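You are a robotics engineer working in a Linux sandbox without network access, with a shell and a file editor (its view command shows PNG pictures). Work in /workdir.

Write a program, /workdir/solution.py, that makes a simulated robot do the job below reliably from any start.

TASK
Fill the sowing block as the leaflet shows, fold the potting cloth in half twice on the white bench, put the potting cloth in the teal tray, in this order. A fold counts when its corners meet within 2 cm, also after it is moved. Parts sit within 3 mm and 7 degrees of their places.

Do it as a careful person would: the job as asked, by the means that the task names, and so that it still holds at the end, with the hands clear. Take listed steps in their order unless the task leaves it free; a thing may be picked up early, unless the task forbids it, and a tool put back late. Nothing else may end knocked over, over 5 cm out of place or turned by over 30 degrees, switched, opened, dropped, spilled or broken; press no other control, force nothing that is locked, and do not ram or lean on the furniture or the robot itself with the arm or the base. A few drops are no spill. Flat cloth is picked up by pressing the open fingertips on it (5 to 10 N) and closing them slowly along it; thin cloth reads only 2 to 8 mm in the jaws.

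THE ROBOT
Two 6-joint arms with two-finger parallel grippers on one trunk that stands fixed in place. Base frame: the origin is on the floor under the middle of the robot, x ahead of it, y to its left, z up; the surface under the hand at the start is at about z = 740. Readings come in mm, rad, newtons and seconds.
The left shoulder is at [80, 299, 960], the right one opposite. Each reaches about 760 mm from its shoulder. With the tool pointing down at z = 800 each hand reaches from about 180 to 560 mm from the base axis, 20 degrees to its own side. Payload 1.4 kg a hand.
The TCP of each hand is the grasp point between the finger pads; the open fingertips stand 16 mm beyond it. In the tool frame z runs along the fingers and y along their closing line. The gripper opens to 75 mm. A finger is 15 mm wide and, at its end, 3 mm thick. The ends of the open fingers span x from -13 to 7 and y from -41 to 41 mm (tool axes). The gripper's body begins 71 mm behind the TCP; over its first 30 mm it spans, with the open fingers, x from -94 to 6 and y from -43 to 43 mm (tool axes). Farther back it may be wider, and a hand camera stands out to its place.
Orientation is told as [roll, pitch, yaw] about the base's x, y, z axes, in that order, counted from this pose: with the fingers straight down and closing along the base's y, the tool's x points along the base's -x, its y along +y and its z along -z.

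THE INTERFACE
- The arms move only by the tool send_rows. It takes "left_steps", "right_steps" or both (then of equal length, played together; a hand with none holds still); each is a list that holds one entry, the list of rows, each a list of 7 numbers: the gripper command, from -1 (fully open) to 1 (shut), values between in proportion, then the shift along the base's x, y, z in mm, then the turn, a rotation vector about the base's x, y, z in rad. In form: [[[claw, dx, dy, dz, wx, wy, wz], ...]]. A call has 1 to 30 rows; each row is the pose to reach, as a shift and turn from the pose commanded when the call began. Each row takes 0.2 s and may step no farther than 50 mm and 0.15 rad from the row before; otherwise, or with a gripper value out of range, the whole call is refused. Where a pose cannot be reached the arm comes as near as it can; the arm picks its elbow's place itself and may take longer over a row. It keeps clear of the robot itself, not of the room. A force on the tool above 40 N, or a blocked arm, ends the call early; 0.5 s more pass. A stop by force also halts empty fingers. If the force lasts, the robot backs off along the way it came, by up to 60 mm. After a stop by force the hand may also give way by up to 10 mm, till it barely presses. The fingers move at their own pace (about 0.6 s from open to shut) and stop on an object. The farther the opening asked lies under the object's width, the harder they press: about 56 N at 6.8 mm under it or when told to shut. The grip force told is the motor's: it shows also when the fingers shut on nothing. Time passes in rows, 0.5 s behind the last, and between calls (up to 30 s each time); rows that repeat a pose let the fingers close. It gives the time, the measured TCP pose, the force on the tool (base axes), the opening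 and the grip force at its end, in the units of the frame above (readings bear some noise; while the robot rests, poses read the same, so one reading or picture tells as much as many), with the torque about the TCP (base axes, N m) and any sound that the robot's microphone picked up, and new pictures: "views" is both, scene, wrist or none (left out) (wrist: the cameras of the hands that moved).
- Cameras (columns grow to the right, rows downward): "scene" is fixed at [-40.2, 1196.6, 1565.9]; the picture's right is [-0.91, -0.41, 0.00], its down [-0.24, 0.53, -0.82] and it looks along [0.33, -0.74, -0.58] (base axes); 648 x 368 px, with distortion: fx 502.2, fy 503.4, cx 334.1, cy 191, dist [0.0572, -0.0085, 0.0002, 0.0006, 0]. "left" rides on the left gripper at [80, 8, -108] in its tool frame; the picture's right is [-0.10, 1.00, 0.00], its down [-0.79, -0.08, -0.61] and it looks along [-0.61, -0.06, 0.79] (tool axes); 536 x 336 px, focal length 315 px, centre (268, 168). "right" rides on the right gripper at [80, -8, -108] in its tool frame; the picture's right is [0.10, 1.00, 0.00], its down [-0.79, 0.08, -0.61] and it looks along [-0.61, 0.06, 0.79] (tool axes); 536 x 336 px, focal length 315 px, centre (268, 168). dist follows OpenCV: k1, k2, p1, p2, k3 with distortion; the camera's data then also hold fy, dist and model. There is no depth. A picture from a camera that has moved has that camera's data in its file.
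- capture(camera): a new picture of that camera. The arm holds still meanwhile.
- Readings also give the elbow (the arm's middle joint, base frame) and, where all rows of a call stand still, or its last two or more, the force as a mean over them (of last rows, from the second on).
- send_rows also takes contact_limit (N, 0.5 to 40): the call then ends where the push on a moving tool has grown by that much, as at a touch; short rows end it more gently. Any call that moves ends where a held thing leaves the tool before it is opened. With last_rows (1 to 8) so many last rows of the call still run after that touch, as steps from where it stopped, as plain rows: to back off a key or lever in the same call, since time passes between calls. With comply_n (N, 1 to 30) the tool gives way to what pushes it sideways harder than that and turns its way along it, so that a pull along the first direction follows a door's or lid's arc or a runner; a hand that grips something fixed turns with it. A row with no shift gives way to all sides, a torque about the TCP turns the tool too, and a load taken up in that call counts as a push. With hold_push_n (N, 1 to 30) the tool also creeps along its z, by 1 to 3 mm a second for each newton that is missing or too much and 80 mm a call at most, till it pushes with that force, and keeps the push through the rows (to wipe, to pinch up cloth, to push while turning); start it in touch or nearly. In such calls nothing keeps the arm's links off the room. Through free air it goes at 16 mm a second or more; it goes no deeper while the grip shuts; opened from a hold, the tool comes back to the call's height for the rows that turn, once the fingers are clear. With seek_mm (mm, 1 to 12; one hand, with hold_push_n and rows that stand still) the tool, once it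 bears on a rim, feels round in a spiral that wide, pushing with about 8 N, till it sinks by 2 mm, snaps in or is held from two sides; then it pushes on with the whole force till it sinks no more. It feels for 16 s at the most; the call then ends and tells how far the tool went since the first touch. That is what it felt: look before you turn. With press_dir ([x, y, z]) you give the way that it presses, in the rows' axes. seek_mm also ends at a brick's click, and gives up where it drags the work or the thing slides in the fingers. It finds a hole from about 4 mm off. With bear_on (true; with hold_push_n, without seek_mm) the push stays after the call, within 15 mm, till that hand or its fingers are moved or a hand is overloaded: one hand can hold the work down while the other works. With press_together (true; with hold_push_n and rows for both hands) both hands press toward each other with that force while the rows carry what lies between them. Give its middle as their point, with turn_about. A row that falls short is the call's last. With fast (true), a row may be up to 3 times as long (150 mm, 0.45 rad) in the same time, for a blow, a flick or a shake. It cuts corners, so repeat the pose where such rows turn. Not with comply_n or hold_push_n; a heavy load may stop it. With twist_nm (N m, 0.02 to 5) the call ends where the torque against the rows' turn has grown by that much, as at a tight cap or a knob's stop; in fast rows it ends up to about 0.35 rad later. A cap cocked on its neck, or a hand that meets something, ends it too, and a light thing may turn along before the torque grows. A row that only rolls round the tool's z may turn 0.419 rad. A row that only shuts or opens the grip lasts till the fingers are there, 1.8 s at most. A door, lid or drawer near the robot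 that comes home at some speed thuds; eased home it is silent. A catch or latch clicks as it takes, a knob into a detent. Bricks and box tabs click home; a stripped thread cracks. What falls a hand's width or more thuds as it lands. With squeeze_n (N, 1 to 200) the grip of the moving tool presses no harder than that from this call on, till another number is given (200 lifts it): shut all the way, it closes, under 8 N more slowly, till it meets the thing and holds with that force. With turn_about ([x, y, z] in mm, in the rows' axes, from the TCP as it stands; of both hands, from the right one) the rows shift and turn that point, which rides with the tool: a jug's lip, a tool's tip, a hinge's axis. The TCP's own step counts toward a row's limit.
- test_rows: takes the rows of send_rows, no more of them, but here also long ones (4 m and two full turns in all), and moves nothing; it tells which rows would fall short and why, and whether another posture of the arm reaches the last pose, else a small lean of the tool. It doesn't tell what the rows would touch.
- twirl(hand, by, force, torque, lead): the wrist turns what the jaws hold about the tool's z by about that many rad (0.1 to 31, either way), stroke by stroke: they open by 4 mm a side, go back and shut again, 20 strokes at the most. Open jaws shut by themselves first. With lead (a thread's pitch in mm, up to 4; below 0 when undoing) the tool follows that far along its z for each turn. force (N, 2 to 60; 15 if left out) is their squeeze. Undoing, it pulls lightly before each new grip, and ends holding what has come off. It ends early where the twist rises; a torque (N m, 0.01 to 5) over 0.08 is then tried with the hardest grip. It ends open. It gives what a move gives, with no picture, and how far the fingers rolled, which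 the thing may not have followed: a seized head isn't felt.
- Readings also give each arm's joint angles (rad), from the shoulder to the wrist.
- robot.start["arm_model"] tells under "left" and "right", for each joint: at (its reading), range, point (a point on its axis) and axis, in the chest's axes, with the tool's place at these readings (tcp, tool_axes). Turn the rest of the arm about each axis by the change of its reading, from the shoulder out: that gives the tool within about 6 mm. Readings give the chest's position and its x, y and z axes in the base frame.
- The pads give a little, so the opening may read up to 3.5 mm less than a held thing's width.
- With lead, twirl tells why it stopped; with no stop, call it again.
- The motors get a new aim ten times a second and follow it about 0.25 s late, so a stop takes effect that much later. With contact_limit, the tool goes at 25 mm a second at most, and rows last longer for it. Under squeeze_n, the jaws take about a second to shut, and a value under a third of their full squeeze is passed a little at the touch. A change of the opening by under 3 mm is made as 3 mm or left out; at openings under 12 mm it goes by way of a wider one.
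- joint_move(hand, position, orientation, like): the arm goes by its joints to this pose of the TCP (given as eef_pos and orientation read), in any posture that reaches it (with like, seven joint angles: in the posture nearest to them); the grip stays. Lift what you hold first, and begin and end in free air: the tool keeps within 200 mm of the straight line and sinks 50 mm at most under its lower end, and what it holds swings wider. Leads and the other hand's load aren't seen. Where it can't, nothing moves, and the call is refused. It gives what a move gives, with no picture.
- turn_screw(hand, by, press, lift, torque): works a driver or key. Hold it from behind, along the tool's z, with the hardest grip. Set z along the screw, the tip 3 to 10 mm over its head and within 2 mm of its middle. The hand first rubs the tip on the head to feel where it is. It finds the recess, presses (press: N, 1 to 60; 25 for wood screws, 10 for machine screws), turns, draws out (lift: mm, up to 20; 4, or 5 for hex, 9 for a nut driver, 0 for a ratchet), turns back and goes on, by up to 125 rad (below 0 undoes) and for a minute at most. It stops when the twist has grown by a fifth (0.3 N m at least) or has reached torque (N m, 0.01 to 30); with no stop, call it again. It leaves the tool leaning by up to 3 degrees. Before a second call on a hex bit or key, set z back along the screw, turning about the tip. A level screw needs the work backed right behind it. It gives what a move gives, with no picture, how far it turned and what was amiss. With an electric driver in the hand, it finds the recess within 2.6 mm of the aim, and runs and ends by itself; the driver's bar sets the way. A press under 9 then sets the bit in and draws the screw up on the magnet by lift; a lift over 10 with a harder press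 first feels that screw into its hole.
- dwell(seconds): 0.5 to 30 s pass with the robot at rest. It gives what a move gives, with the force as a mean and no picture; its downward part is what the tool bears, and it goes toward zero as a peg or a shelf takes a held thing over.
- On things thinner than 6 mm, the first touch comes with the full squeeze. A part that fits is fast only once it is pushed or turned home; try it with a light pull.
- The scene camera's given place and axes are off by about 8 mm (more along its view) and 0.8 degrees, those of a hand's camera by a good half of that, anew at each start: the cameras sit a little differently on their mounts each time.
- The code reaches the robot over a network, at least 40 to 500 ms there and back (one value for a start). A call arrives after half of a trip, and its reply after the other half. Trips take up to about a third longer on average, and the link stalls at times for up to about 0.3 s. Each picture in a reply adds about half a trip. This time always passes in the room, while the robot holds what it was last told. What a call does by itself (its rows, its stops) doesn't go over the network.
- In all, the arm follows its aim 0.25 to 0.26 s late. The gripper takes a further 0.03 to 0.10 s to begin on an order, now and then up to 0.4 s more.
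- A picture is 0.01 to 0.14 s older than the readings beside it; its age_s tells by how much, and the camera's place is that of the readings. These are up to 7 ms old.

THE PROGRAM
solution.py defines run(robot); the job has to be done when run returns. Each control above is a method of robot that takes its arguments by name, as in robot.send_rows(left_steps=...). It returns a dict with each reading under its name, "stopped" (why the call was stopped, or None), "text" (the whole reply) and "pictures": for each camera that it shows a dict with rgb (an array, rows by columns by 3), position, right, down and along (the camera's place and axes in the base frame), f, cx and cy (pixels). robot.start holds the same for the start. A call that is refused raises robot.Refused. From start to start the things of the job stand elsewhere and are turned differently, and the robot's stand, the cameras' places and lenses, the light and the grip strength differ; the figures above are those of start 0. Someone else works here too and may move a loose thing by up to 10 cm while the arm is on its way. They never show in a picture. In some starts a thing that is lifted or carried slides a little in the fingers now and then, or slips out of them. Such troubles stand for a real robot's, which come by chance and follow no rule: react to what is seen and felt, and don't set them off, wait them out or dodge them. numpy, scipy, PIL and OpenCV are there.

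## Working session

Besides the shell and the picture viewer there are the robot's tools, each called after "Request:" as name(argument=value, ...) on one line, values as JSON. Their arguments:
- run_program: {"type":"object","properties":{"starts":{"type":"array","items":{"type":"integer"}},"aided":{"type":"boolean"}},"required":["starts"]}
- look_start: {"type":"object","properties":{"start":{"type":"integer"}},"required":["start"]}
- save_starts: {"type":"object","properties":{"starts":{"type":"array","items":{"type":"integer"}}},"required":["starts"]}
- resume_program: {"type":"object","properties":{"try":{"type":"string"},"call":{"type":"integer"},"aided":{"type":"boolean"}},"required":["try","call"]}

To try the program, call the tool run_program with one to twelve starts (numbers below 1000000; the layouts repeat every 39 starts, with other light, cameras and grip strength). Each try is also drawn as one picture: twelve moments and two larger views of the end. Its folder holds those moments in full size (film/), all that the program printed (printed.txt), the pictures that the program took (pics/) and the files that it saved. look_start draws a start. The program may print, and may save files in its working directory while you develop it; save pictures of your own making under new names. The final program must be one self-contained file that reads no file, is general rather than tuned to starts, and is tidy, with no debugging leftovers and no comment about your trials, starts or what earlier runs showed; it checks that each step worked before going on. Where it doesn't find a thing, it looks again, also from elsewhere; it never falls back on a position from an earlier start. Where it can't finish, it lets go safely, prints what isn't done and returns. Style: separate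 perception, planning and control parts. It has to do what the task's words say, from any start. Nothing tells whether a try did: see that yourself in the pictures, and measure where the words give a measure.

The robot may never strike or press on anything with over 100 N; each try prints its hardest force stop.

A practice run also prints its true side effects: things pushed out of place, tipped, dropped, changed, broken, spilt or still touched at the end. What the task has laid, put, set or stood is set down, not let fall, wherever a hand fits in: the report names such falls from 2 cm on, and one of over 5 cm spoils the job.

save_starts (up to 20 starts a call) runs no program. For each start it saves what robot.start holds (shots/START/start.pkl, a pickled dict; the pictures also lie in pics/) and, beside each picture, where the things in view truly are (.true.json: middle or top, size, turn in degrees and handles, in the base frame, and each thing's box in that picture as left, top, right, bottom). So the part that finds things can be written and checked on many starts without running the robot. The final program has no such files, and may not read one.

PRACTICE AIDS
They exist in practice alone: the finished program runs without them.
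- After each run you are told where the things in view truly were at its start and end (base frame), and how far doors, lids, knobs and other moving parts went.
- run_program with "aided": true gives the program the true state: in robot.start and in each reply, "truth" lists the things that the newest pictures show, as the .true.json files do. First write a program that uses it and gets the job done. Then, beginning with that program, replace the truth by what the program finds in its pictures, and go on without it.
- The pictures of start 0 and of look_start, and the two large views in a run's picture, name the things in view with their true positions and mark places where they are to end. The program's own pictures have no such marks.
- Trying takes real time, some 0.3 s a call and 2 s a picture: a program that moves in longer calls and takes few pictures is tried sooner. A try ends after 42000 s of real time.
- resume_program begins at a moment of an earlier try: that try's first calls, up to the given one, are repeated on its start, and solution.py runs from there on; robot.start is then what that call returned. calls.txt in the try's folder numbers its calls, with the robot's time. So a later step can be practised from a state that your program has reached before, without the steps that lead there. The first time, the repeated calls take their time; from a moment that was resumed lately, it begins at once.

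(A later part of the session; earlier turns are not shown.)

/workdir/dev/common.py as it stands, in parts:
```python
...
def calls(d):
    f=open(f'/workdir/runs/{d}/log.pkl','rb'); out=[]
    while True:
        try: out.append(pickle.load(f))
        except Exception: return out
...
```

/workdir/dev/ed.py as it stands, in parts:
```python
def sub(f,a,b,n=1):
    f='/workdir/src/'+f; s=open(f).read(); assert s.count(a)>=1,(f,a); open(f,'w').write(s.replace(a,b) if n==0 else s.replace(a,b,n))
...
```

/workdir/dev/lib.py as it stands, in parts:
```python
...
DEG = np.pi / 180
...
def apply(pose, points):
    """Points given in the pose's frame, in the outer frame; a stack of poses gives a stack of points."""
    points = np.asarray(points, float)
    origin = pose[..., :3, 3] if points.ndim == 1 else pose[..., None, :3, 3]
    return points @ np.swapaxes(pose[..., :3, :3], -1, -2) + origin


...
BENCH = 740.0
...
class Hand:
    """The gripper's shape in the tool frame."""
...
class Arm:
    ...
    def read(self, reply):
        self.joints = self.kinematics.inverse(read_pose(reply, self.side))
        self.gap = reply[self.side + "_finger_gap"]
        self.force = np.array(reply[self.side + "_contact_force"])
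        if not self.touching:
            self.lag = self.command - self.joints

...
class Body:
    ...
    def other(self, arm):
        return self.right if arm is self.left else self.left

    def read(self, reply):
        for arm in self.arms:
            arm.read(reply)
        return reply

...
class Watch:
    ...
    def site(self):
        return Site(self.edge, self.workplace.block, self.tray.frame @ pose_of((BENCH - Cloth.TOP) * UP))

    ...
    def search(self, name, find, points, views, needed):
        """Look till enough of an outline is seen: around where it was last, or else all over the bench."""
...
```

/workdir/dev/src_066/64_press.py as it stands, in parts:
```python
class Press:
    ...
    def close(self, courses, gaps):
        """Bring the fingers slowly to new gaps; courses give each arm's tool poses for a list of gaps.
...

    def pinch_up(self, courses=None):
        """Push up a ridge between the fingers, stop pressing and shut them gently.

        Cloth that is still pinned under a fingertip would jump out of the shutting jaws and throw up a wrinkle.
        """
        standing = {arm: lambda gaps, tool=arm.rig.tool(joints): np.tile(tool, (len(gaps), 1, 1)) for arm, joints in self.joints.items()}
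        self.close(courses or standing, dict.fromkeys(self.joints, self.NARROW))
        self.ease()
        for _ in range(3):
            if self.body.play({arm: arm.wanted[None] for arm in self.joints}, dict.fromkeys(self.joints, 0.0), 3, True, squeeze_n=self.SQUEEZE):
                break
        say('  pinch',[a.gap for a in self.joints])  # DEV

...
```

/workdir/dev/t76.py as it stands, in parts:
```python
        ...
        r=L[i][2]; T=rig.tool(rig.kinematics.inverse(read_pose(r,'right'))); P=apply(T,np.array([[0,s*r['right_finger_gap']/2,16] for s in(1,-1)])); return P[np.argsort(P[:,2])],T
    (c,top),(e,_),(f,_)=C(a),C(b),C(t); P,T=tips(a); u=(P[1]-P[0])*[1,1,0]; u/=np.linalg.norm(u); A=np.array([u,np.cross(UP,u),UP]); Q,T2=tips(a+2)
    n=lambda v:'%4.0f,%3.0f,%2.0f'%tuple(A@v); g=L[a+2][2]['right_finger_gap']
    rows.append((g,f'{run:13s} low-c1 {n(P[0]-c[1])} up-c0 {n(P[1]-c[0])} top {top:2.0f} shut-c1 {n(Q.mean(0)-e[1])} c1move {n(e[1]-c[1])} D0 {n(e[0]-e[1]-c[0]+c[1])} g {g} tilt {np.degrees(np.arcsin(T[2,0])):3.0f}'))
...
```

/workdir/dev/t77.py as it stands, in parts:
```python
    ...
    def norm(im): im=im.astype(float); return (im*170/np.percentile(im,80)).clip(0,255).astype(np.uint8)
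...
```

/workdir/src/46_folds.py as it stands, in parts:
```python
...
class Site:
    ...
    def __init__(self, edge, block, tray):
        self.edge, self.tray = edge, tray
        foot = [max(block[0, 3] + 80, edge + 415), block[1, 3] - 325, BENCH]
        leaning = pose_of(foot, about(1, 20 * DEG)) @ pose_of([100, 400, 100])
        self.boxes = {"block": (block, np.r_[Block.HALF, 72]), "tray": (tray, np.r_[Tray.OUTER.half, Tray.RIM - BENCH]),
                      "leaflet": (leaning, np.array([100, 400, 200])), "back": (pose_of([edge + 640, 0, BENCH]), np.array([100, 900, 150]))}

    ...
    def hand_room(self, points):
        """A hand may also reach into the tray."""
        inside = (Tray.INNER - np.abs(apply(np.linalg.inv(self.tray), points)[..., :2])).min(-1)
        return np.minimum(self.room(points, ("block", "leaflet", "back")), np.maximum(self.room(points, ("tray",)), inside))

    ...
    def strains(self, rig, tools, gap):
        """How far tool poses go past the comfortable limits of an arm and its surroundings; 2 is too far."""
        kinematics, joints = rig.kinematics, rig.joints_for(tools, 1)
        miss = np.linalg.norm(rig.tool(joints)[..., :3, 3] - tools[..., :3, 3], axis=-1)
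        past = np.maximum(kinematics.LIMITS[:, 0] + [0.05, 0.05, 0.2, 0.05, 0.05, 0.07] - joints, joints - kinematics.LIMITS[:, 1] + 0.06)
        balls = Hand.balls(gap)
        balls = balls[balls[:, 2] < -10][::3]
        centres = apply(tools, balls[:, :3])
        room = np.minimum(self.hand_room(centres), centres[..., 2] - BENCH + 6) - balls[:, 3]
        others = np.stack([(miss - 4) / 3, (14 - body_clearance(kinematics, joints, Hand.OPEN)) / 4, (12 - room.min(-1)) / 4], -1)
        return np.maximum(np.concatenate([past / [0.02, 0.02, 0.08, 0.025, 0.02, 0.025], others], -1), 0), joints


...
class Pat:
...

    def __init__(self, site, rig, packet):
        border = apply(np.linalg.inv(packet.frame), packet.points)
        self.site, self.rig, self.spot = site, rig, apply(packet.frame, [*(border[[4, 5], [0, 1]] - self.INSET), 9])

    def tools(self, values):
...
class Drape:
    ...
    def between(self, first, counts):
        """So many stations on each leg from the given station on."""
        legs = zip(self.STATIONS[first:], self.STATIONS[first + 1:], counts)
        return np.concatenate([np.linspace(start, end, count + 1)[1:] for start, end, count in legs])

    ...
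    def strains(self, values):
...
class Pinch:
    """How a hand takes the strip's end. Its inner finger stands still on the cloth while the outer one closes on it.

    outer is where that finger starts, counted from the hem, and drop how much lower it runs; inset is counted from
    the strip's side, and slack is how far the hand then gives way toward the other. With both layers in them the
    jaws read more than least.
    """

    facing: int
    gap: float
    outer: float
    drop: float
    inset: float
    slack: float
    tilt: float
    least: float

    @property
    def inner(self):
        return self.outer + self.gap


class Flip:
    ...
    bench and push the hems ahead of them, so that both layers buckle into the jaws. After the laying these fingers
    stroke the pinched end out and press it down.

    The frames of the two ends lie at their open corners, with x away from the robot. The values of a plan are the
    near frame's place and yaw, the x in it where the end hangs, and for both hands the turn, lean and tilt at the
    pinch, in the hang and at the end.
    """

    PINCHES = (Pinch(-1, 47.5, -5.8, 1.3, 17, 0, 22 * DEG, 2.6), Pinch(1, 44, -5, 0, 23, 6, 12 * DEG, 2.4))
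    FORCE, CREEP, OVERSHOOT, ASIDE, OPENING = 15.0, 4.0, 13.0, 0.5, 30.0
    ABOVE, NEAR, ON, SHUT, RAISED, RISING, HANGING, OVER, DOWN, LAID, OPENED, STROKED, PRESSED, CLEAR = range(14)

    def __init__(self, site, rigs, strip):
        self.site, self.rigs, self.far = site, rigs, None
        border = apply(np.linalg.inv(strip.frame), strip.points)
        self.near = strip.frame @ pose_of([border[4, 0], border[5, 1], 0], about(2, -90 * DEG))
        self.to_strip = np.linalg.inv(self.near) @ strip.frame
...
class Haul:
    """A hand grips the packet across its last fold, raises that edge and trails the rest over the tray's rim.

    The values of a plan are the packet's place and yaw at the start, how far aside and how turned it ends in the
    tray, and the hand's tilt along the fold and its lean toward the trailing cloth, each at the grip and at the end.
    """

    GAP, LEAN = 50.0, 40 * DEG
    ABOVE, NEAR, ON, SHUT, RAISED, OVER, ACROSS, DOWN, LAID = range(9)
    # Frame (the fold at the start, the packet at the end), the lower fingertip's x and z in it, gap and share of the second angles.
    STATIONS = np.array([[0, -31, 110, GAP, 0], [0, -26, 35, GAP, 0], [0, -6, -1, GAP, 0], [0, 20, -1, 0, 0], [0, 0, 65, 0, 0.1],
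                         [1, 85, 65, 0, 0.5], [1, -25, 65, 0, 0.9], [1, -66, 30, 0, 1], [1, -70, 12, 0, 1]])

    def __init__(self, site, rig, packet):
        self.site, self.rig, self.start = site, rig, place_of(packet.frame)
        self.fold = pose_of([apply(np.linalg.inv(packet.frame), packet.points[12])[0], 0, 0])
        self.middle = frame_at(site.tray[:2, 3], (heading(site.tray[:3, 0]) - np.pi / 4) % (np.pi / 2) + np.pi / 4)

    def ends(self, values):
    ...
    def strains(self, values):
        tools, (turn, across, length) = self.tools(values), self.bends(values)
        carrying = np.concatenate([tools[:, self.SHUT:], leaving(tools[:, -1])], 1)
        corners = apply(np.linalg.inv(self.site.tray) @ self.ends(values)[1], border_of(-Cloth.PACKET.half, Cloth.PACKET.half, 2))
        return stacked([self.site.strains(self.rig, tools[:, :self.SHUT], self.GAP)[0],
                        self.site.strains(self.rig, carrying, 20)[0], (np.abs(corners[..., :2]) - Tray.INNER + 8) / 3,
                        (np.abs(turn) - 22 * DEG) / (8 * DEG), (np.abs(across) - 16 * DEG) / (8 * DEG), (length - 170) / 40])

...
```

View /workdir/runs/067_start23/film.png

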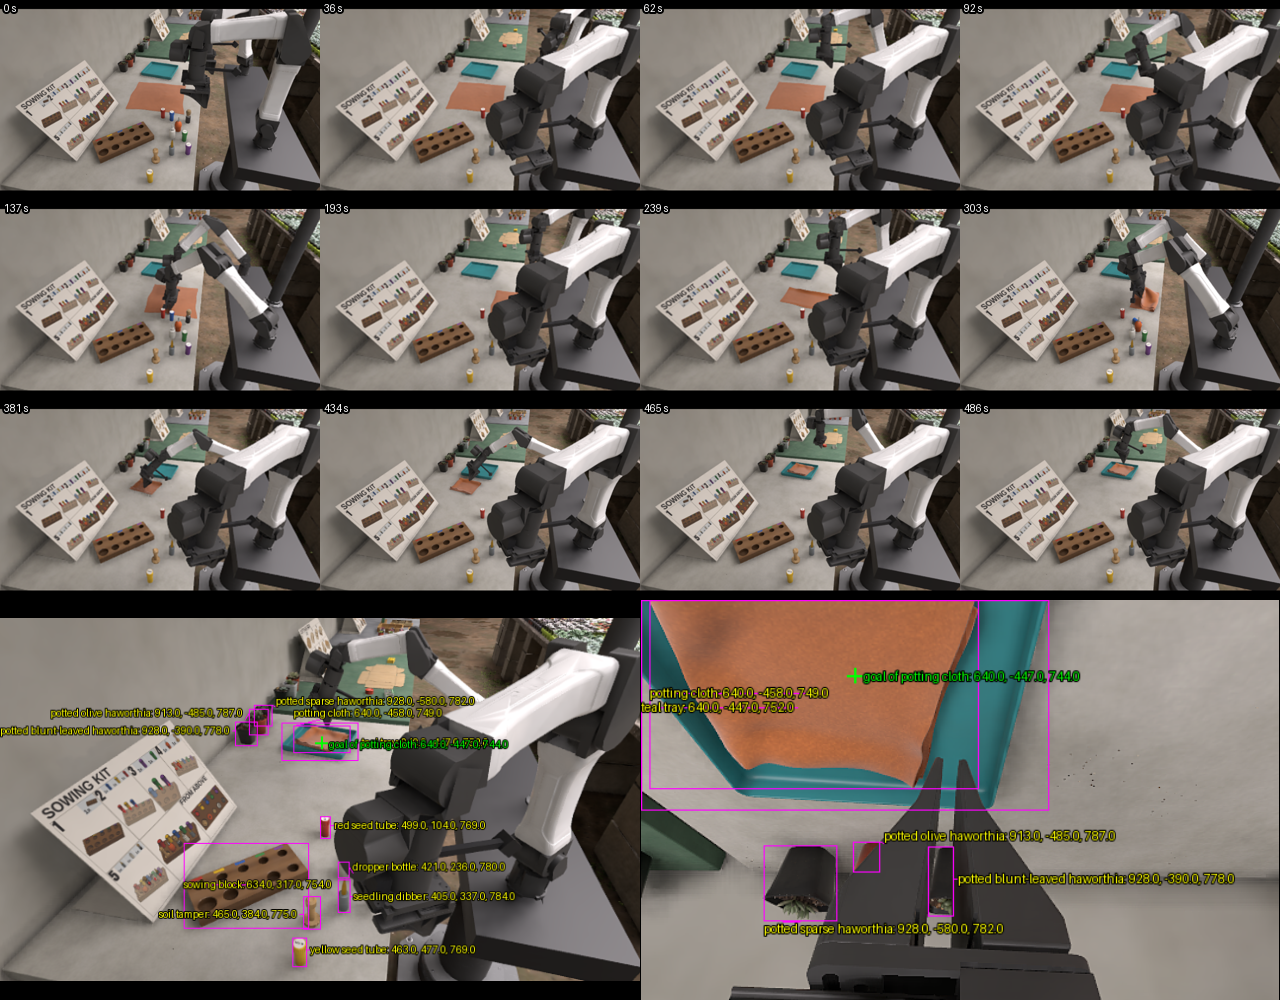

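```bash
cd /workdir/dev; cat > t80.py <<'E'
"""t80.py RUN_startN ...: moves of things in the truth"""
from common import *; import sys
for run in sys.argv[1:]:
    L=calls(run); last={}
    for i,(n,k,r) in enumerate(L):
        for t in r.get('truth',[]):
            if t['name'] in('potting cloth',) or 'centre' not in t: continue
            c=np.array(t['centre'],float)
            if t['name'] in last and np.linalg.norm(c-last[t['name']][1])>.9: print(run,t['name'],'calls',last[t['name']][0],'->',i,last[t['name']][1],c)
            last[t['name']]=(i,c)
    print(run,[ (n,last[n][0],last[n][1]) for n in last if 'brush' in n])
E
python3 t80.py 067_start23 067_start2 067_start11 067_start13 067_start250; sed -i 's/tips(a+2)/tips(b)/; s/g=L\[a+2\]/g=L[b]/' t76.py; python3 t76.py 067
```

```text
067_start23 red seed tube calls 77 -> 78 [496. 102. 769.] [499. 104. 769.]
067_start23 blue seed tube calls 77 -> 78 [445. 114. 769.] [416. 139. 752.]
067_start23 dust blower calls 65 -> 87 [400. 183. 782.] [400. 184. 782.]
067_start23 leaf brush calls 65 -> 87 [358. 111. 781.] [197. 400.  14.]
067_start23 blue seed tube calls 117 -> 118 [416. 139. 752.] [411. 136. 752.]
067_start23 [('leaf brush', 107, array([197., 400.,  14.]))]
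067_start2 seedling dibber calls 59 -> 60 [325. 114. 784.] [190. 145.  58.]
067_start2 teal tray calls 231 -> 232 [ 562. -343.  752.] [ 563. -343.  752.]
067_start2 teal tray calls 253 -> 254 [ 563. -343.  752.] [ 562. -343.  752.]
067_start2 [('leaf brush', 262, array([368., 426., 781.]))]
067_start11 dropper bottle calls 144 -> 145 [473. 120. 780.] [464. 122. 781.]
067_start11 dropper bottle calls 145 -> 146 [464. 122. 781.] [517. 120. 755.]
067_start11 dropper bottle calls 146 -> 147 [517. 120. 755.] [516. 120. 755.]
067_start11 [('leaf brush', 286, array([390., 304., 781.]))]
067_start13 leaf brush calls 137 -> 138 [400. 163. 781.] [406. 164. 783.]
067_start13 leaf brush calls 138 -> 139 [406. 164. 783.] [404. 164. 782.]
067_start13 leaf brush calls 139 -> 140 [404. 164. 782.] [407. 164. 783.]
067_start13 leaf brush calls 140 -> 141 [407. 164. 783.] [404. 164. 782.]
067_start13 leaf brush calls 141 -> 142 [404. 164. 782.] [401. 163. 782.]
067_start13 leaf brush calls 142 -> 143 [401. 163. 782.] [400. 163. 781.]
067_start13 teal tray calls 257 -> 258 [ 611. -352.  752.] [ 610. -353.  752.]
067_start13 [('leaf brush', 284, array([400., 163., 781.]))]
067_start250 teal tray calls 264 -> 265 [ 497. -458.  752.] [ 496. -459.  752.]
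067_start250 [('leaf brush', 293, array([221., 356., 781.]))]Traceback (most recent call last):
  File "/workdir/dev/t76.py", line 19, in <module>
    (c,top),(e,_),(f,_)=C(a),C(b),C(t); P,T=tips(a); u=(P[1]-P[0])*[1,1,0]; u/=np.linalg.norm(u); A=np.array([u,np.cross(UP,u),UP]); Q,T2=tips(b)
                                                                                                                                          ~~~~^^^
  File "/workdir/dev/t76.py", line 18, in tips
    r=L[i][2]; T=rig.tool(rig.kinematics.inverse(read_pose(r,'right'))); P=apply(T,np.array([[0,s*r['right_finger_gap']/2,16] for s in(1,-1)])); return P[np.argsort(P[:,2])],T
                                                 ~~~~~~~~~^^^^^^^^^^^
  File "/workdir/dev/lib.py", line 661, in read_pose
    axes = Rotation.from_euler("xyz", reply[side + "_orientation"]).as_matrix() @ about(1, np.pi)
                                      ~~~~~^^^^^^^^^^^^^^^^^^^^^^^
KeyError: 'right_orientation'
```

```bash
cd /workdir/dev; cat > t81.py <<'E'
"""t81.py RUN_startN a b: calls with poses"""
from common import *; import sys
L=calls(sys.argv[1])
for i in range(int(sys.argv[2]),int(sys.argv[3])+1):
    n,k,r=L[i]
    print(i,n,[(s[0],len(k[s][0])) for s in k if s.endswith('steps')],*[(np.round(r[s+'_eef_pos']).astype(int).tolist(),np.round(np.degrees(r[s+'_orientation'])).astype(int).tolist(),r[s+'_finger_gap']) for s in('left','right') if s+'_eef_pos' in r])
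E
python3 t81.py 067_start2 57 61; python3 t81.py 067_start23 76 78;  python3 t81.py 067_start13 254 262; python3 t81.py 067_start250 261 267; grep -n "SHOT\|drape" ../runs/067_start2/log.txt | head -5 | cut -c1-150; grep -n "SHOT\|haul" ../runs/067_start13/log.txt | tail -8 | cut -c1-150; sed -i 's/tips(b)/tips(b-1)/; s/g=L\[b\]/g=L[b-1]/' t76.py; python3 t76.py 067
```

```text
57 send_rows [('l', 4), ('r', 4)] ([524, 147, 773], [3, -15, -88], 2.1) ([540, -103, 777], [-4, -14, 97], 2.3)
58 send_rows [('l', 30), ('r', 30)] ([525, 104, 953], [10, -15, -91], 2.1) ([530, -148, 954], [-8, -13, 96], 2.3)
59 send_rows [('l', 3), ('r', 3)] ([525, 98, 952], [10, -15, -92], 2.1) ([530, -155, 951], [-7, -14, 95], 2.3)
60 send_rows [('l', 25), ('r', 25)] ([300, 90, 772], [23, -15, -95], 2.1) ([313, -150, 774], [-23, -13, 98], 2.3)
61 send_rows [('l', 2), ('r', 2)] ([301, 90, 772], [23, -15, -95], 25.2) ([312, -151, 773], [-23, -13, 98], 25.5)
76 send_rows [('l', 30), ('r', 30)] ([513, 91, 948], [8, -15, -95], 2.5) ([516, -170, 948], [-4, -12, 88], 2.5)
77 send_rows [('l', 3), ('r', 3)] ([519, 100, 950], [9, -15, -95], 2.5) ([523, -161, 949], [-5, -12, 88], 2.5)
78 send_rows [('l', 25), ('r', 25)] ([303, 92, 766], [21, -13, -98], 2.5) ([303, -162, 767], [-21, -13, 92], 2.5)
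254 capture []
255 capture []
256 capture []
257 send_rows [('r', 2)] ([269, 520, 980], [0, -6, 29], 30.3) ([602, -447, 780], [27, -30, -13], 29.6)
258 send_rows [('r', 11)] ([269, 520, 980], [0, -6, 29], 30.3) ([585, -460, 885], [26, -29, -12], 29.6)
259 send_rows [('r', 9)] ([269, 520, 980], [0, -6, 29], 30.3) ([431, -435, 942], [0, 0, -40], 0.0)
260 dwell [] ([269, 520, 980], [0, -6, 29], 30.3) ([431, -435, 942], [0, 0, -40], 0.0)
261 capture []
262 send_rows [('r', 11)] ([269, 520, 980], [0, -6, 29], 30.3) ([539, -301, 895], [0, 22, -100], 0.0)
261 capture []
262 capture []
263 capture []
264 send_rows [('r', 2)] ([269, 520, 982], [0, -6, 29], 30.4) ([477, -564, 776], [19, -24, -7], 29.9)
265 send_rows [('r', 11)] ([269, 520, 982], [0, -6, 29], 30.4) ([469, -580, 887], [19, -24, -7], 29.9)
266 send_rows [('r', 16)] ([269, 520, 982], [0, -6, 29], 30.4) ([324, -436, 1031], [0, 22, 80], 0.0)
267 dwell [] ([269, 520, 982], [0, -6, 29], 30.4) ([324, -436, 1031], [0, 22, 80], 0.0)
4:[39 59s] SHOT start 39 355,180,2 369,-144,1 712,-135,1 698,189,1 top 2 g 74.9 0.0
7:[39 59s] drape 0.1 [313, -27, 1, 13, 13, 13, 13, 4, 10, 8, 4, 20, 20]
16:[74 132s] SHOT fold 74 466,139,1 469,-184,1 471,-189,3 461,133,5 top 18 g 25.2 0.0
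29:[103 181s] SHOT slid 103 360,49,1 678,-9,1 683,-8,3 365,42,5 top 17 g 25.2 0.0
36:[118 206s] SHOT press 116 361,49,1 678,-9,1 683,-8,3 366,42,4 top 18 g 47.3 44.7
62:[223 456s] SHOT slid 223 524,-4,13 526,-13,1 522,-9,3 531,-4,12 top 35 g 30.3 0.0
66:[232 472s] haul 0.7 [594, -93, 77, 6, 8, 24, 30, 39, 21]
71:[244 491s] SHOT beak 242 524,-4,13 526,-13,1 522,-9,3 531,-4,12 top 35 g 30.3 41.9
73:[250 500s] SHOT gripped 248 524,-6,13 526,-13,1 522,-10,3 531,-5,13 top 34 g 30.3 2.8
74:[256 512s] SHOT in 254 522,-295,18 528,-300,5 523,-298,7 530,-292,18 top 39 g 30.3 2.6
76:[269 538s] SHOT tray 269 521,-296,18 527,-301,5 523,-298,7 529,-292,18 top 39 g 30.3 0.0
82:[280 553s] SHOT push 278 521,-293,6 528,-301,4 523,-298,5 529,-290,6 top 39 g 30.3 6.0
83:[284 560s] SHOT patted 284 521,-296,18 527,-301,5 523,-298,7 529,-292,17 top 39 g 30.3 6.0
067_start211  low-c1 -175,-82, 3 up-c0 -142,-87,17 top 29 shut-c1 -146,-84,10 c1move    0,  0, 0 D0    0,  0, 1 g 2.0 tilt -13
067_start250  low-c1 -176,-85, 3 up-c0 -150,-82,15 top 21 shut-c1 -148,-89, 9 c1move    0,  0, 0 D0   -1,  1, 0 g 2.1 tilt -12
067_start2    low-c1 -168,-85, 2 up-c0 -141,-86,16 top 31 shut-c1 -138,-90,10 c1move    0,  0, 0 D0   -1,  0, 0 g 2.3 tilt -20
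067_start11   low-c1 -168,-84, 3 up-c0 -143,-88,20 top 34 shut-c1 -137,-89,11 c1move   -1,  0, 0 D0   -2,  1, 0 g 2.6 tilt -17
067_start94   low-c1 -166,-84, 4 up-c0 -133,-91,21 top 26 shut-c1 -134,-89,13 c1move   -2, -0, 0 D0    1,  0, 1 g 2.6 tilt -11
067_start13   low-c1 -163,-85, 5 up-c0 -139,-89,19 top 35 shut-c1 -132,-90,12 c1move    0,  0, 0 D0   -2, -0, 0 g 2.8 tilt -19
067_start23   low-c1 -164,-86, 4 up-c0 -136,-87,17 top 26 shut-c1 -133,-93,12 c1move   -2, -1, 0 D0    1,  0, 0 g 2.9 tilt -19
067_start55   low-c1 -172,-83, 3 up-c0 -143,-83,15 top 30 shut-c1 -142,-85, 9 c1move   -1, -0, 0 D0   -1,  1, 1 g 3.0 tilt -12
067_start12   low-c1 -160,-85, 5 up-c0 -134,-89,16 top 32 shut-c1 -134,-88, 8 c1move    0,  0, 0 D0   -2,  0, 0 g 3.2 tilt -22
067_start133  low-c1 -172,-81, 3 up-c0 -142,-85,15 top 37 shut-c1 -141,-84, 8 c1move   -1, -0, 0 D0   -1, -0, 1 g 3.5 tilt  -7
067_start172  low-c1 -175,-83, 4 up-c0 -146,-87,18 top 21 shut-c1 -145,-84, 7 c1move   -2, -0, 0 D0    0,  0, 0 g 3.8 tilt -12
067_start16   low-c1 -165,-75, 3 up-c0 -128,-87,19 top 27 shut-c1 -137,-78, 7 c1move    0,  0, 0 D0   -2, -0, 0 g 4.1 tilt -10
```

```bash
cd /workdir; for r in 058 059 060 061 062 063 064 065 066 067; do echo -n "$r: "; for d in runs/${r}_start*; do echo -n "${d##*_start}:$(grep -E 'RESULT S fold' $d/log.txt | head -1| sed -E 's/.*fold ([0-9]+).*/\1/') "; done; echo; done; grep -v settle runs/065_start2/log.txt | head -24 | cut -c1-200; grep -h "OFFS S" runs/067_start*/log.txt | cut -c1-140 | head -30
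```

```text
058: 11:8 12:9 13:7 133:7 14:7 16:7 36:9 55:7 7:126 94:10 
059: 12:8 13:7 16:7 172:7 2:7 211:7 23:8 250:7 55:6 6:9 
060: 11:7 12:8 13:8 133:7 16:7 172:7 2:8 211:8 23:8 250:8 55:8 94:27 
061: 11:7 12:7 13:7 133:7 16:11 172:7 2:7 211:7 23:24 250:7 55:8 94:7 
062: 23: 
063: 11:6 12:6 13:8 133:8 16:8 172:8 2:7 211:9 23:8 250:7 55:7 94:7 
064: 12: 
065: 11:9 12:7 13:7 133:7 16:8 172:7 2:23 211:7 23:7 250:8 55:11 94:7 
066: 11:7 12:7 13:8 133:7 16:7 172:7 2:7 211:8 23:9 250:7 55:11 94:9 
067: 11:8 12:7 13:6 133:8 16:8 172:8 2:9 211:7 23:6 250:9 55:7 94:7 
[0 0s] RESULT {}
[28 48s]   search teal tray (array([ 561.31, -345.02,  -69.47]), np.float64(1.0), np.float64(2.2))
[37 60s]   search potting cloth (array([533.89,  22.68,   2.8 ]), np.float64(0.85), np.float64(2.1))
[39 61s] SHOT start 39 355,180,2 369,-144,1 712,-135,1 698,189,1 top 2 g 74.9 0.0
[39 61s] RESULT O start 0 at 534 23 3 | -171,166 -173,-158 170,-166 172,158
[39 61s] OFFS O 0 1 1 - - | - 0 1 1 2 | 1 1 -1 0 0 | 1 2 1 0 0
[39 61s] drape 0.7 [318, -60, 0, 13, 13, 13, 13, 4, 10, 12, 3, 20, 20]
[47 81s]   unmoved 0 30
[55 95s]   pinch [2.6, 2.6]
[71 131s]   search potting cloth (array([388.13, -61.64,   0.8 ]), np.float64(0.9), np.float64(4.7))
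[73 132s] SHOT fold 73 454,118,1 470,-205,1 470,-225,1 455,95,2 top 21 g 24.7 0.0
[73 132s] RESULT S fold 23 at 388 -62 1 | 68,179 80,-144 80,-164 69,156
[73 132s] OFFS S -1 2 11 2 -11 | - 15 9 4 - | 1 1 0 -2 8 | 1 1 1 2 4
[73 132s] flip inf False False
[73 132s] slide 1 0.8 [ 497. -106.   94.] [488. -33.  92. -24. -94. -22.   3.  33.]
[77 143s]   unmoved 0 16
[98 179s]   search potting cloth (array([488.9 , -38.67,  86.77]), np.float64(0.95), np.float64(4.2))
[100 180s] SHOT slid 100 317,42,1 636,34,1 656,34,1 338,41,2 top 21 g 24.7 0.0
[100 180s] RESULT S slid 21 at 489 -39 87 | 71,176 81,-143 82,-163 71,155
[100 180s] OFFS S 1 2 - 2 -9 | -20 12 7 3 -1 | -1 2 2 -4 4 | 0 0 0 1 3
[100 180s] flip 0.6 [351, 44, -3, -92, 1, 0, 33, 2, -15, 31, 2, -25, 32, 0, 0, 23, -1, 0, 21, -3, -25, 23] [-8. -0. 45. 28.  1.]
[108 202s]   unmoved 1 30
[118 212s] SHOT press 116 318,41,1 636,34,1 656,34,1 339,40,1 top 21 g 49.4 8.1
[119 216s]   pinch l 2.9
[72 154s] OFFS S -1 0 - 2 -2 | 9 6 2 1 1 | 1 -2 -2 -1 7 | 3 2 1 2 3
[94 199s] OFFS S -3 -2 6 2 -1 | 6 3 0 0 -1 | 3 -2 -3 -3 8 | 1 1 0 1 1
[106 182s] OFFS S -1 0 8 0 -5 | 3 - - -4 - | - -1 -2 -1 5 | 0 0 -1 0 1
[128 222s] OFFS S -2 -1 6 1 -1 | 8 5 1 1 -1 | 2 -3 -2 -1 7 | 2 1 0 1 2
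[151 265s] OFFS S -3 -2 7 2 0 | 4 1 -2 -2 -2 | 1 -2 -1 0 6 | 4 1 -2 -2 -2
[97 216s] OFFS S -2 -1 6 1 -1 | 6 3 0 -1 0 | 1 -4 -4 0 9 | 2 1 -1 0 0
[121 271s] OFFS S -6 -5 4 0 0 | 4 1 -1 -1 -1 | 3 -4 -3 -3 7 | 5 0 -1 0 -1
[74 162s] OFFS S -2 -1 7 1 -1 | 8 4 1 0 0 | 2 -3 -3 0 8 | 3 1 0 1 1
[99 217s] OFFS S -3 -2 7 2 -1 | 7 3 0 -1 0 | 2 -3 -3 -1 7 | 3 2 0 0 -1
[75 145s] OFFS S -1 -1 7 0 -2 | 8 4 1 0 -1 | 0 -4 -3 0 8 | 4 2 0 0 1
[100 190s] OFFS S -2 -3 6 0 - | - 4 0 -1 0 | 3 -2 -3 -2 5 | 3 2 0 -1 -1
[76 160s] OFFS S -1 -2 7 0 -1 | 6 3 0 -1 -1 | 0 -3 -4 0 8 | 3 1 -1 0 0
[98 209s] OFFS S -3 -4 6 1 1 | 4 2 -1 -1 -2 | 2 -2 -3 -1 7 | 4 1 -1 -1 -1
[74 132s] OFFS S -1 -2 5 -1 -2 | 8 4 1 - - | - -3 -4 -2 8 | 4 3 0 0 1
[103 181s] OFFS S -3 -3 5 0 -1 | 6 3 0 0 -1 | 1 -4 -4 -4 7 | 4 1 -1 0 1
[73 135s] OFFS S -2 -1 7 1 -2 | 7 4 0 0 0 | 1 -4 -3 0 8 | 3 1 0 0 1
[97 176s] OFFS S -2 0 8 3 -1 | 8 5 1 0 -1 | 3 -2 -2 1 8 | 5 3 1 1 0
[110 202s] OFFS S 0 0 6 -1 - | - 1 1 - 0 | 1 -1 -1 -1 5 | 1 2 0 0 0
[134 246s] OFFS S -5 -4 5 1 -1 | 4 1 -1 -1 -1 | 2 -4 -2 -3 8 | 4 0 -1 0 -1
[73 137s] OFFS S -1 -2 6 0 -1 | 8 4 1 0 -1 | 1 -4 -4 -1 7 | 3 2 0 0 1
[101 184s] OFFS S -3 -3 7 2 0 | 6 3 0 -1 -2 | 3 -2 -4 -1 7 | 3 1 -1 -1 -1
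[72 137s] OFFS S -1 -1 7 0 -2 | 7 4 0 0 -1 | 1 -3 -2 0 8 | 4 1 0 0 1
[95 179s] OFFS S -4 -3 7 2 0 | 4 1 -1 -1 -2 | 2 -2 -2 -1 7 | 4 0 -2 -1 -1
[74 135s] OFFS S -2 -2 7 1 -2 | 7 4 0 -1 -1 | 1 -3 -3 -1 9 | 2 1 -1 0 1
[98 178s] OFFS S -5 -4 5 1 -1 | 5 2 -1 -1 -3 | 2 -3 -3 -2 8 | 2 0 -1 -1 0grep: runs/062_start23/log.txt: No such file or directory
grep: runs/064_start12/log.txt: No such file or directory
```

```bash
cd /workdir/dev; cat t77.py | head -30; cat pic.py; grep -n . ../runs/065_start2/calls.txt | sed -n 50,74p | cut -c1-120; python3 - <<'E'
from common import *
for run in ('065_start2','066_start2','061_start23','060_start94'):
    L=calls(run); print(run)
    import re
    n=int(re.search(r'SHOT fold (\d+)',open(f'/workdir/runs/{run}/log.txt').read())[1])
    last=None
    for i in range(n-26,n):
        nm,k,r=L[i]
        t=[x for x in r.get('truth',[]) if x['name']=='potting cloth']
        if t and nm=='send_rows':
            C=np.array(t[0]['own_corners'])-[0,0,740]
            if last is None or np.abs(C-last).max()>1: print(i,' '.join('%d,%d,%d'%tuple(c) for c in C),r['left_finger_gap'],r['right_finger_gap'],np.round(r['left_eef_pos']),np.round(r['right_eef_pos']))
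            last=C
E
```

```text
"""t77.py run_start,... : right wrist at gripped and in, and the last look into the tray"""
from common import *; import re,sys
ims=[]
for run in sys.argv[1].split(','):
    run=run.replace('_','_start'); log=open(f'/workdir/runs/{run}/log.txt').read(); L=calls(run)
    def norm(im): im=im.astype(float); return (im*170/np.percentile(im,80)).clip(0,255).astype(np.uint8)
    for tag in('gripped','in'):
        n=int(re.findall(rf'SHOT {tag} (\d+)',log)[-1]); ims.append(label(norm(L[n+2][2]['pictures']['right']['rgb'][::-1,::-1][96:,68:468]),run[:3]+' '+run[9:]+' '+tag))
    n=int(re.findall(r'SHOT tray (\d+)',log)[-1]); mid=np.array([x for x in L[n][2]['truth'] if x['name']=='potting cloth'][0]['centre'])
    p=[x[2]['pictures']['right'] for x in L[:n] if 'right' in x[2].get('pictures',{})][-1]
    d=mid-p['position']; z=d@p['along']; u,v=p['cx']+p['f']*(d@p['right'])/z,p['cy']+p['f']*(d@p['down'])/z; s=p['f']*160/z
    ims.append(norm(cv2.warpAffine(p['rgb'],np.array([[-s/200,0,u+s],[0,-s/200,v+s*.6]]),(400,240),flags=cv2.WARP_INVERSE_MAP|cv2.INTER_CUBIC)))
save('a.png',grid(ims,3))
"""pic.py RUN n1 mN[:tag] RUN2 ... : raw pictures of those calls (or marks, with prefix m) -> view/a.png"""
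import sys,glob; from common import *
ims=[]
for a in sys.argv[1:]:
    if '_start' in a: run=a; L=None
    elif a[0]=='m':
        n,_,t=a[1:].partition(':')
        for f in sorted(glob.glob(f'/workdir/runs/{run}/m{int(n):04d}_{t}*.jpg')): ims.append(label(cv2.imread(f)[...,::-1],run[9:]+' '+f.split('/')[-1][:-4]))
    else:
        L=L or calls(run)
        for c,p in L[int(a)][2]['pictures'].items(): ims.append(label(p['rgb'] if c=='scene' else p['rgb'][::-1,::-1],run[9:]+' '+a+c))
save('a.png',grid(ims,3 if len(ims)>4 else 2))
50:50 84.4 s send_rows
51:51 85.4 s send_rows
52:52 87.4 s send_rows
53:53 90.4 s send_rows
54:54 92.5 s send_rows
55:55 95.0 s send_rows
56:56 96.5 s send_rows
57:57 103.1 s send_rows
58:58 104.2 s send_rows
59:59 109.8 s send_rows
60:60 111.0 s send_rows
61:61 113.8 s send_rows
62:62 118.2 s send_rows
63:63 120.5 s send_rows
64:64 121.5 s dwell
65:65 121.6 s capture
66:66 126.1 s send_rows
67:67 127.2 s dwell
68:68 127.2 s capture
69:69 129.9 s send_rows
70:70 131.0 s dwell
71:71 131.1 s capture
72:72 132.3 s dwell
73:73 132.4 s capture
74:74 140.8 s send_rows
065_start2
48 355,180,2 369,-144,1 712,-135,1 698,189,1 47.1 48.1 [526. 146. 772.] [ 540. -105.  768.]
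53 389,189,2 384,-136,1 696,-135,1 681,189,1 16.4 16.6 [524. 148. 758.] [ 538. -104.  758.]
54 386,189,2 384,-135,1 696,-133,1 680,190,1 16.4 16.4 [526. 148. 762.] [ 540. -104.  764.]
55 402,201,2 383,-123,1 692,-127,1 659,194,1 2.6 2.6 [526. 148. 763.] [ 541. -103.  761.]
56 401,200,2 384,-123,1 690,-130,1 661,192,1 2.6 2.6 [526. 146. 775.] [ 540. -104.  773.]
57 531,133,61 529,-190,35 534,-213,36 573,101,53 2.6 2.6 [529.  73. 955.] [ 535. -180.  950.]
58 534,122,61 525,-201,35 526,-223,36 570,92,52 2.6 2.6 [529.  62. 955.] [ 534. -191.  949.]
59 453,118,1 470,-205,1 470,-225,1 453,96,3 2.6 2.6 [308.  55. 773.] [ 315. -184.  774.]
066_start2
49 355,180,2 369,-144,1 712,-135,1 698,189,1 47.1 48.1 [525. 146. 771.] [ 540. -105.  768.]
53 370,181,2 383,-143,1 694,-133,1 673,190,1 17.4 18.2 [522. 149. 757.] [ 536. -103.  758.]
55 371,182,2 383,-142,1 689,-136,1 672,188,1 2.6 2.6 [525. 149. 762.] [ 536. -102.  761.]
56 370,181,2 384,-143,1 689,-134,1 671,189,1 2.6 2.6 [525. 149. 771.] [ 539. -104.  772.]
57 525,117,34 518,-206,36 526,-211,35 532,112,41 2.6 2.6 [520.  76. 953.] [ 528. -177.  950.]
58 531,103,30 517,-220,37 533,-225,37 538,97,36 2.6 2.6 [520.  65. 949.] [ 526. -188.  950.]
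59 460,102,1 460,-222,1 463,-227,3 458,96,3 2.6 2.6 [293.  53. 772.] [ 306. -187.  772.]
061_start23
70 304,78,2 299,-246,1 642,-256,1 647,66,1 47.9 48.2 [472.  34. 768.] [ 464. -224.  767.]
71 305,78,2 301,-247,1 642,-256,1 647,66,1 47.9 48.2 [474.  33. 761.] [ 464. -225.  758.]
73 352,92,2 319,-230,1 622,-251,1 616,71,1 2.5 2.5 [472.  34. 758.] [ 467. -224.  756.]
75 352,92,2 318,-230,1 620,-254,1 616,70,1 2.5 2.2 [473.  32. 774.] [ 466. -225.  771.]
76 510,96,60 509,-227,35 518,-244,37 541,72,45 2.5 2.5 [514.  41. 951.] [ 510. -218.  948.]
77 516,96,58 517,-227,36 521,-244,38 546,72,43 2.5 2.5 [520.  42. 951.] [ 517. -217.  948.]
78 443,97,1 458,-226,1 459,-242,1 458,79,2 2.5 2.5 [305.  43. 769.] [ 299. -212.  768.]
79 444,97,1 458,-226,1 459,-242,1 460,79,2 25.6 25.6 [305.  44. 768.] [ 299. -213.  767.]
060_start94
48 187,54,2 221,-268,1 562,-238,1 528,84,1 49.6 48.3 [355.  39. 770.] [ 392. -213.  773.]
50 188,55,2 221,-268,1 562,-237,1 526,85,1 46.7 48.3 [354.  39. 760.] [ 390. -214.  763.]
52 234,74,2 236,-250,1 539,-238,1 498,84,1 2.6 2.2 [353.  40. 759.] [ 388. -213.  760.]
54 234,74,2 236,-250,1 539,-238,1 496,83,1 2.2 2.2 [356.  37. 772.] [ 391. -214.  776.]
55 493,104,61 508,-218,37 513,-235,37 526,86,55 2.2 2.2 [492.  59. 948.] [ 513. -198.  954.]
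56 514,107,62 521,-215,36 526,-232,36 548,87,55 2.2 2.2 [512.  61. 947.] [ 538. -200.  955.]
57 427,107,1 464,-214,1 467,-232,1 447,90,1 2.2 2.2 [300.  54. 767.] [ 307. -191.  778.]
```

```bash
cd /workdir; cp -r src dev/src_067
cd dev; cat ed.py; cat fake.py dry.sh; python3 - <<'E'
from ed import *
f='46_folds.py'
sub(f,'''        balls = Hand.balls(gap)
        balls = balls[balls[:, 2] < -10][::3]
        centres = apply(tools, balls[:, :3])
        room = np.minimum(self.hand_room(centres), centres[..., 2] - BENCH + 6) - balls[:, 3]
''','''        balls = Hand.balls(gap)[::3]
        centres = apply(tools, balls[:, :3])
        room = np.minimum(self.hand_room(centres), np.where(balls[:, 2] < -10, centres[..., 2] - BENCH + 6, np.inf)) - balls[:, 3]
''')
sub(f,''' and slack is how far the hand then gives way toward the other. With both layers in them the
    jaws read more than least.
''',''' and slack is how far the hand then gives way toward the other.
''')
sub(f,'''    tilt: float
    least: float
''','''    tilt: float
''')
sub(f,'22 * DEG, 2.6), Pinch(1, 44, -5, 0, 23, 6, 12 * DEG, 2.4))','22 * DEG), Pinch(1, 44, -5, 0, 23, 6, 12 * DEG))')
sub(f,'GAP, LEAN = 50.0, 40 * DEG','GAP, OPENING, LEAN = 42.0, 30.0, 40 * DEG')
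between(f,'    STATIONS = np.array([[0, -31, 110','\n\n    def __init__(self, site, rig, packet):\n        self.site, self.rig, self.start','''    STATIONS = np.array([[0, -40, 110, GAP, 0], [0, -35, 35, GAP, 0], [0, -15, -1, GAP, 0], [0, 11, -1, 0, 0], [0, -9, 65, 0, 0.1],
                         [1, 76, 65, 0, 0.5], [1, -32, 65, 0, 0.9], [1, -71, 30, 0, 1], [1, -75, 12, 0, 1]])''')
sub(f,'self.site.strains(self.rig, carrying, 20)[0]','self.site.strains(self.rig, carrying, self.OPENING)[0]')
f='64_press.py'
sub(f,'def pinch_up(self, courses=None):','def pinch_up(self):')
sub(f,'self.close(courses or standing,','self.close(standing,')
E
grep -n "STATIONS = np.array(\[\[0, -40" -A4 ../src/46_folds.py
```

```text
def sub(f,a,b,n=1):
    f='/workdir/src/'+f; s=open(f).read(); assert s.count(a)>=1,(f,a); open(f,'w').write(s.replace(a,b) if n==0 else s.replace(a,b,n))
def between(f,a,b,new):
    """replace from the start of a up to (not including) b; b None = end"""
    f='/workdir/src/'+f; s=open(f).read(); i=s.index(a); j=len(s) if b is None else s.index(b,i+1); open(f,'w').write(s[:i]+new+s[j:])
"""dry run of solution.py with a perfect robot and an ideal cloth"""
import sys,os,numpy as np,pickle; sys.path.insert(0,'/workdir'); from common import *
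LAY=pickle.load(open('/workdir/dev/layouts.pkl','rb')); os.makedirs('/tmp/fk',exist_ok=True); os.chdir('/tmp/fk')
import solution as S
class Fake:
    Refused=ValueError
    def __init__(s,n):
        s.start=dict(load(n)); s.T=truth(n); s.start['truth']=list(s.T.values()); s.t=0
        s.P={a:S.read_pose(s.start,a) for a in ('left','right')}; s.g={a:75. for a in s.P}; s.k={a:S.Kinematics(s.start,a) for a in s.P}; s.wr=999
    def reply(s):
        r=dict(stopped=None,text='',time_s=s.t,truth=list(s.T.values()),pictures={})
        for a,P in s.P.items(): r.update({a+'_eef_pos':P[:3,3].tolist(),a+'_orientation':Rot.from_matrix(P[:3,:3]@S.about(1,-np.pi)).as_euler('xyz').tolist(),a+'_finger_gap':max(s.g[a],2.),a+'_contact_force':[0,0,0]})
        return r
    def send_rows(s,**k):
        ways={}
        for a in s.P:
            if a+'_steps' in k:
                rows=np.array(k[a+'_steps'][0]); d=np.diff(np.r_[np.zeros((1,6)),rows[:,1:]],axis=0); R=Rot.from_rotvec(np.r_[np.zeros((1,3)),rows[:,4:]])
                assert np.linalg.norm(d[:,:3],axis=1).max()<=50.01 and (R[1:]*R[:-1].inv()).magnitude().max()<=.1501,('step',a,np.linalg.norm(d[:,:3],axis=1).max(),(R[1:]*R[:-1].inv()).magnitude().max())
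                ways[a]=S.nudged(s.P[a],rows[:,1:]); s.P[a]=ways[a][-1]; s.g[a]=(1-rows[-1,0])*37.5; n=len(rows)
        d=S.room_between(*[S.arm_balls(s.k[a],s.k[a].inverse(ways.get(a,s.P[a][None]))) for a in s.P]); s.wr=min(s.wr,d.min()); d.min()<10 and print("CLOSE",S._CLOCK[0],d.argmin(),n,round(d.min()),end=" |")
        s.t+=n*.2+.5; return s.reply()
    def dwell(s,seconds): s.t+=seconds; return s.reply()
    def test_rows(s,**k): return dict(text='fine')
    def capture(s,camera): return dict(pictures={camera:s.start['pictures'][camera]})
if __name__=='__main__':
    tr=lambda o,f:S.Trace(o,f,np.zeros(20)); um=S.Watch.unmoved
    S.Watch.find_cloth=lambda s,o,f:(s.look_over(S.apply(f,o.points),1),tr(o,f))[1]; S.Watch.find_tray=lambda s,v=():None; S.Watch.unmoved=lambda *a:True; S.Watch.far_end=lambda s,f:f
    S.say=lambda *a: print(*a,end=' |') if str(a[0]).strip().startswith(tuple(os.environ.get('K','haul,slide,STOP').split(','))) else None
    for n in map(int,sys.argv[1:]):
        l=LAY[n%39]; C=l['C']; c=C.mean(0); t=l['tray'] or [c[0],c[1]-320,-90]
        def survey(s): s.edge=max(160,l['edge']); s.tray=tr(S.Tray.OUTER,S.frame_at(t[:2],t[2]*S.DEG)); return tr(S.Cloth.OPEN,S.frame_at(c,S.heading(C[0]+C[3]-C[1]-C[2])-np.pi/2))
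        S.Watch.survey=survey; S._CLOCK[:]=0,0; r=S.Recorder(Fake(n)); W=S.Workplace(r); W.block=S.pose_of([*l['block'][:2],768],S.about(2,l['block'][2]*S.DEG)); print(n,np.round(t),end=' ')
        try: S.Folding(W).run()
        except S.Failure as e: print('FAIL',e,end='')
        print(round(S._CLOCK[1]))
#!/bin/bash
cd /workdir/dev; echo "$@" | tr ' ' '\n' | xargs -P 2 -I{} sh -c 'K=drape,flip,haul,slide,pat OMP_NUM_THREADS=1 OPENBLAS_NUM_THREADS=1 python3 fake.py {} > /tmp/fk_{}.txt 2>&1'
python3 - "$@" <<'P'
import re,sys
for i in sys.argv[1:]:
    t=open(f'/tmp/fk_{i}.txt').read()
    for w,k in (('drape','D'),('flip','F')): t=re.sub(w+r' ([\d.]+) \[([^,]*),([^,]*),([^,]*),[^\]]*\]',k+r'\1(\2\3\4)',t)
    t=re.sub(r'haul (\d\d+\.\d|[3-9]\.\d) \[[^\]]*\] \|','',t); t=re.sub(r'flip inf False \||CLOSE [\d ]* (10|9) \|','',t)
    t=re.sub(r'slide (\d) ([\d.]+) \[[^\]]*\] \[[^\]]*\]',r's\1:\2',t)
    print(re.sub(r' +',' ',t.strip().replace(',',''))[-300:])
P
393:    STATIONS = np.array([[0, -40, 110, GAP, 0], [0, -35, 35, GAP, 0], [0, -15, -1, GAP, 0], [0, 11, -1, 0, 0], [0, -9, 65, 0, 0.1],
394-                         [1, 76, 65, 0, 0.5], [1, -32, 65, 0, 0.9], [1, -71, 30, 0, 1], [1, -75, 12, 0, 1]])
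395-
396-    def __init__(self, site, rig, packet):
397-        self.site, self.rig, self.start = site, rig, place_of(packet.frame)
```

```bash
cd /workdir; grep -B1 "STOP" runs/06[0-7]_start*/log.txt | grep -v "^--" | sed 's/runs\///; s/\/log.txt//; s/_start/\//' | cut -c1-190 | head -60
```

```text
060/16-[51 88s]    settle [-0.44 -0.13 -0.75] [-0.51  0.    0.04]
060/16:[54 100s] STOP stopped in row 10 (left hand): the held thing left the tool; the commanded pose is now the measured one
060/211-[49 85s]    settle [ 0.49  0.82 -0.28] [-0.04 -0.26 -0.15]
060/211:[52 93s] STOP stopped in row 10 (left hand): the held thing left the tool; the commanded pose is now the measured one
060/23-[70 127s]    settle [ 0.05 -0.32 -1.33] [ 0.13 -0.3  -0.09]
060/23:[73 133s] STOP stopped in row 6 (left hand): the force on the tool passed its limit at 44 N (the readings are from after the stop); the commanded pose is now the measured one
060/55-[49 84s]    settle [-0.59 -0.06 -1.84] [-0.32  0.   -0.01]
060/55:[52 90s] STOP stopped in row 9 (left hand): the force on the tool passed its limit at 40 N (the readings are from after the stop); the commanded pose is now the measured one
063/23-[272 448s] SHOT gripped 270 581,-111,18 586,-112,1 585,-107,3 585,-113,14 top 27 g 29.5 14.4
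063/23:[273 451s] STOP stopped in row 11 (right hand): the held thing left the tool; the commanded pose is now the measured one
065/94-[117 214s]   pinch l 5.8
065/94:[121 222s] STOP ['right(row 5: the arm would meet the other arm; short by 25.0 mm and 0.07 rad)']
065/94:[122 223s] STOP ['right(row 1: the arm would meet the other arm; short by 17.0 mm and 0.052 rad)']
```

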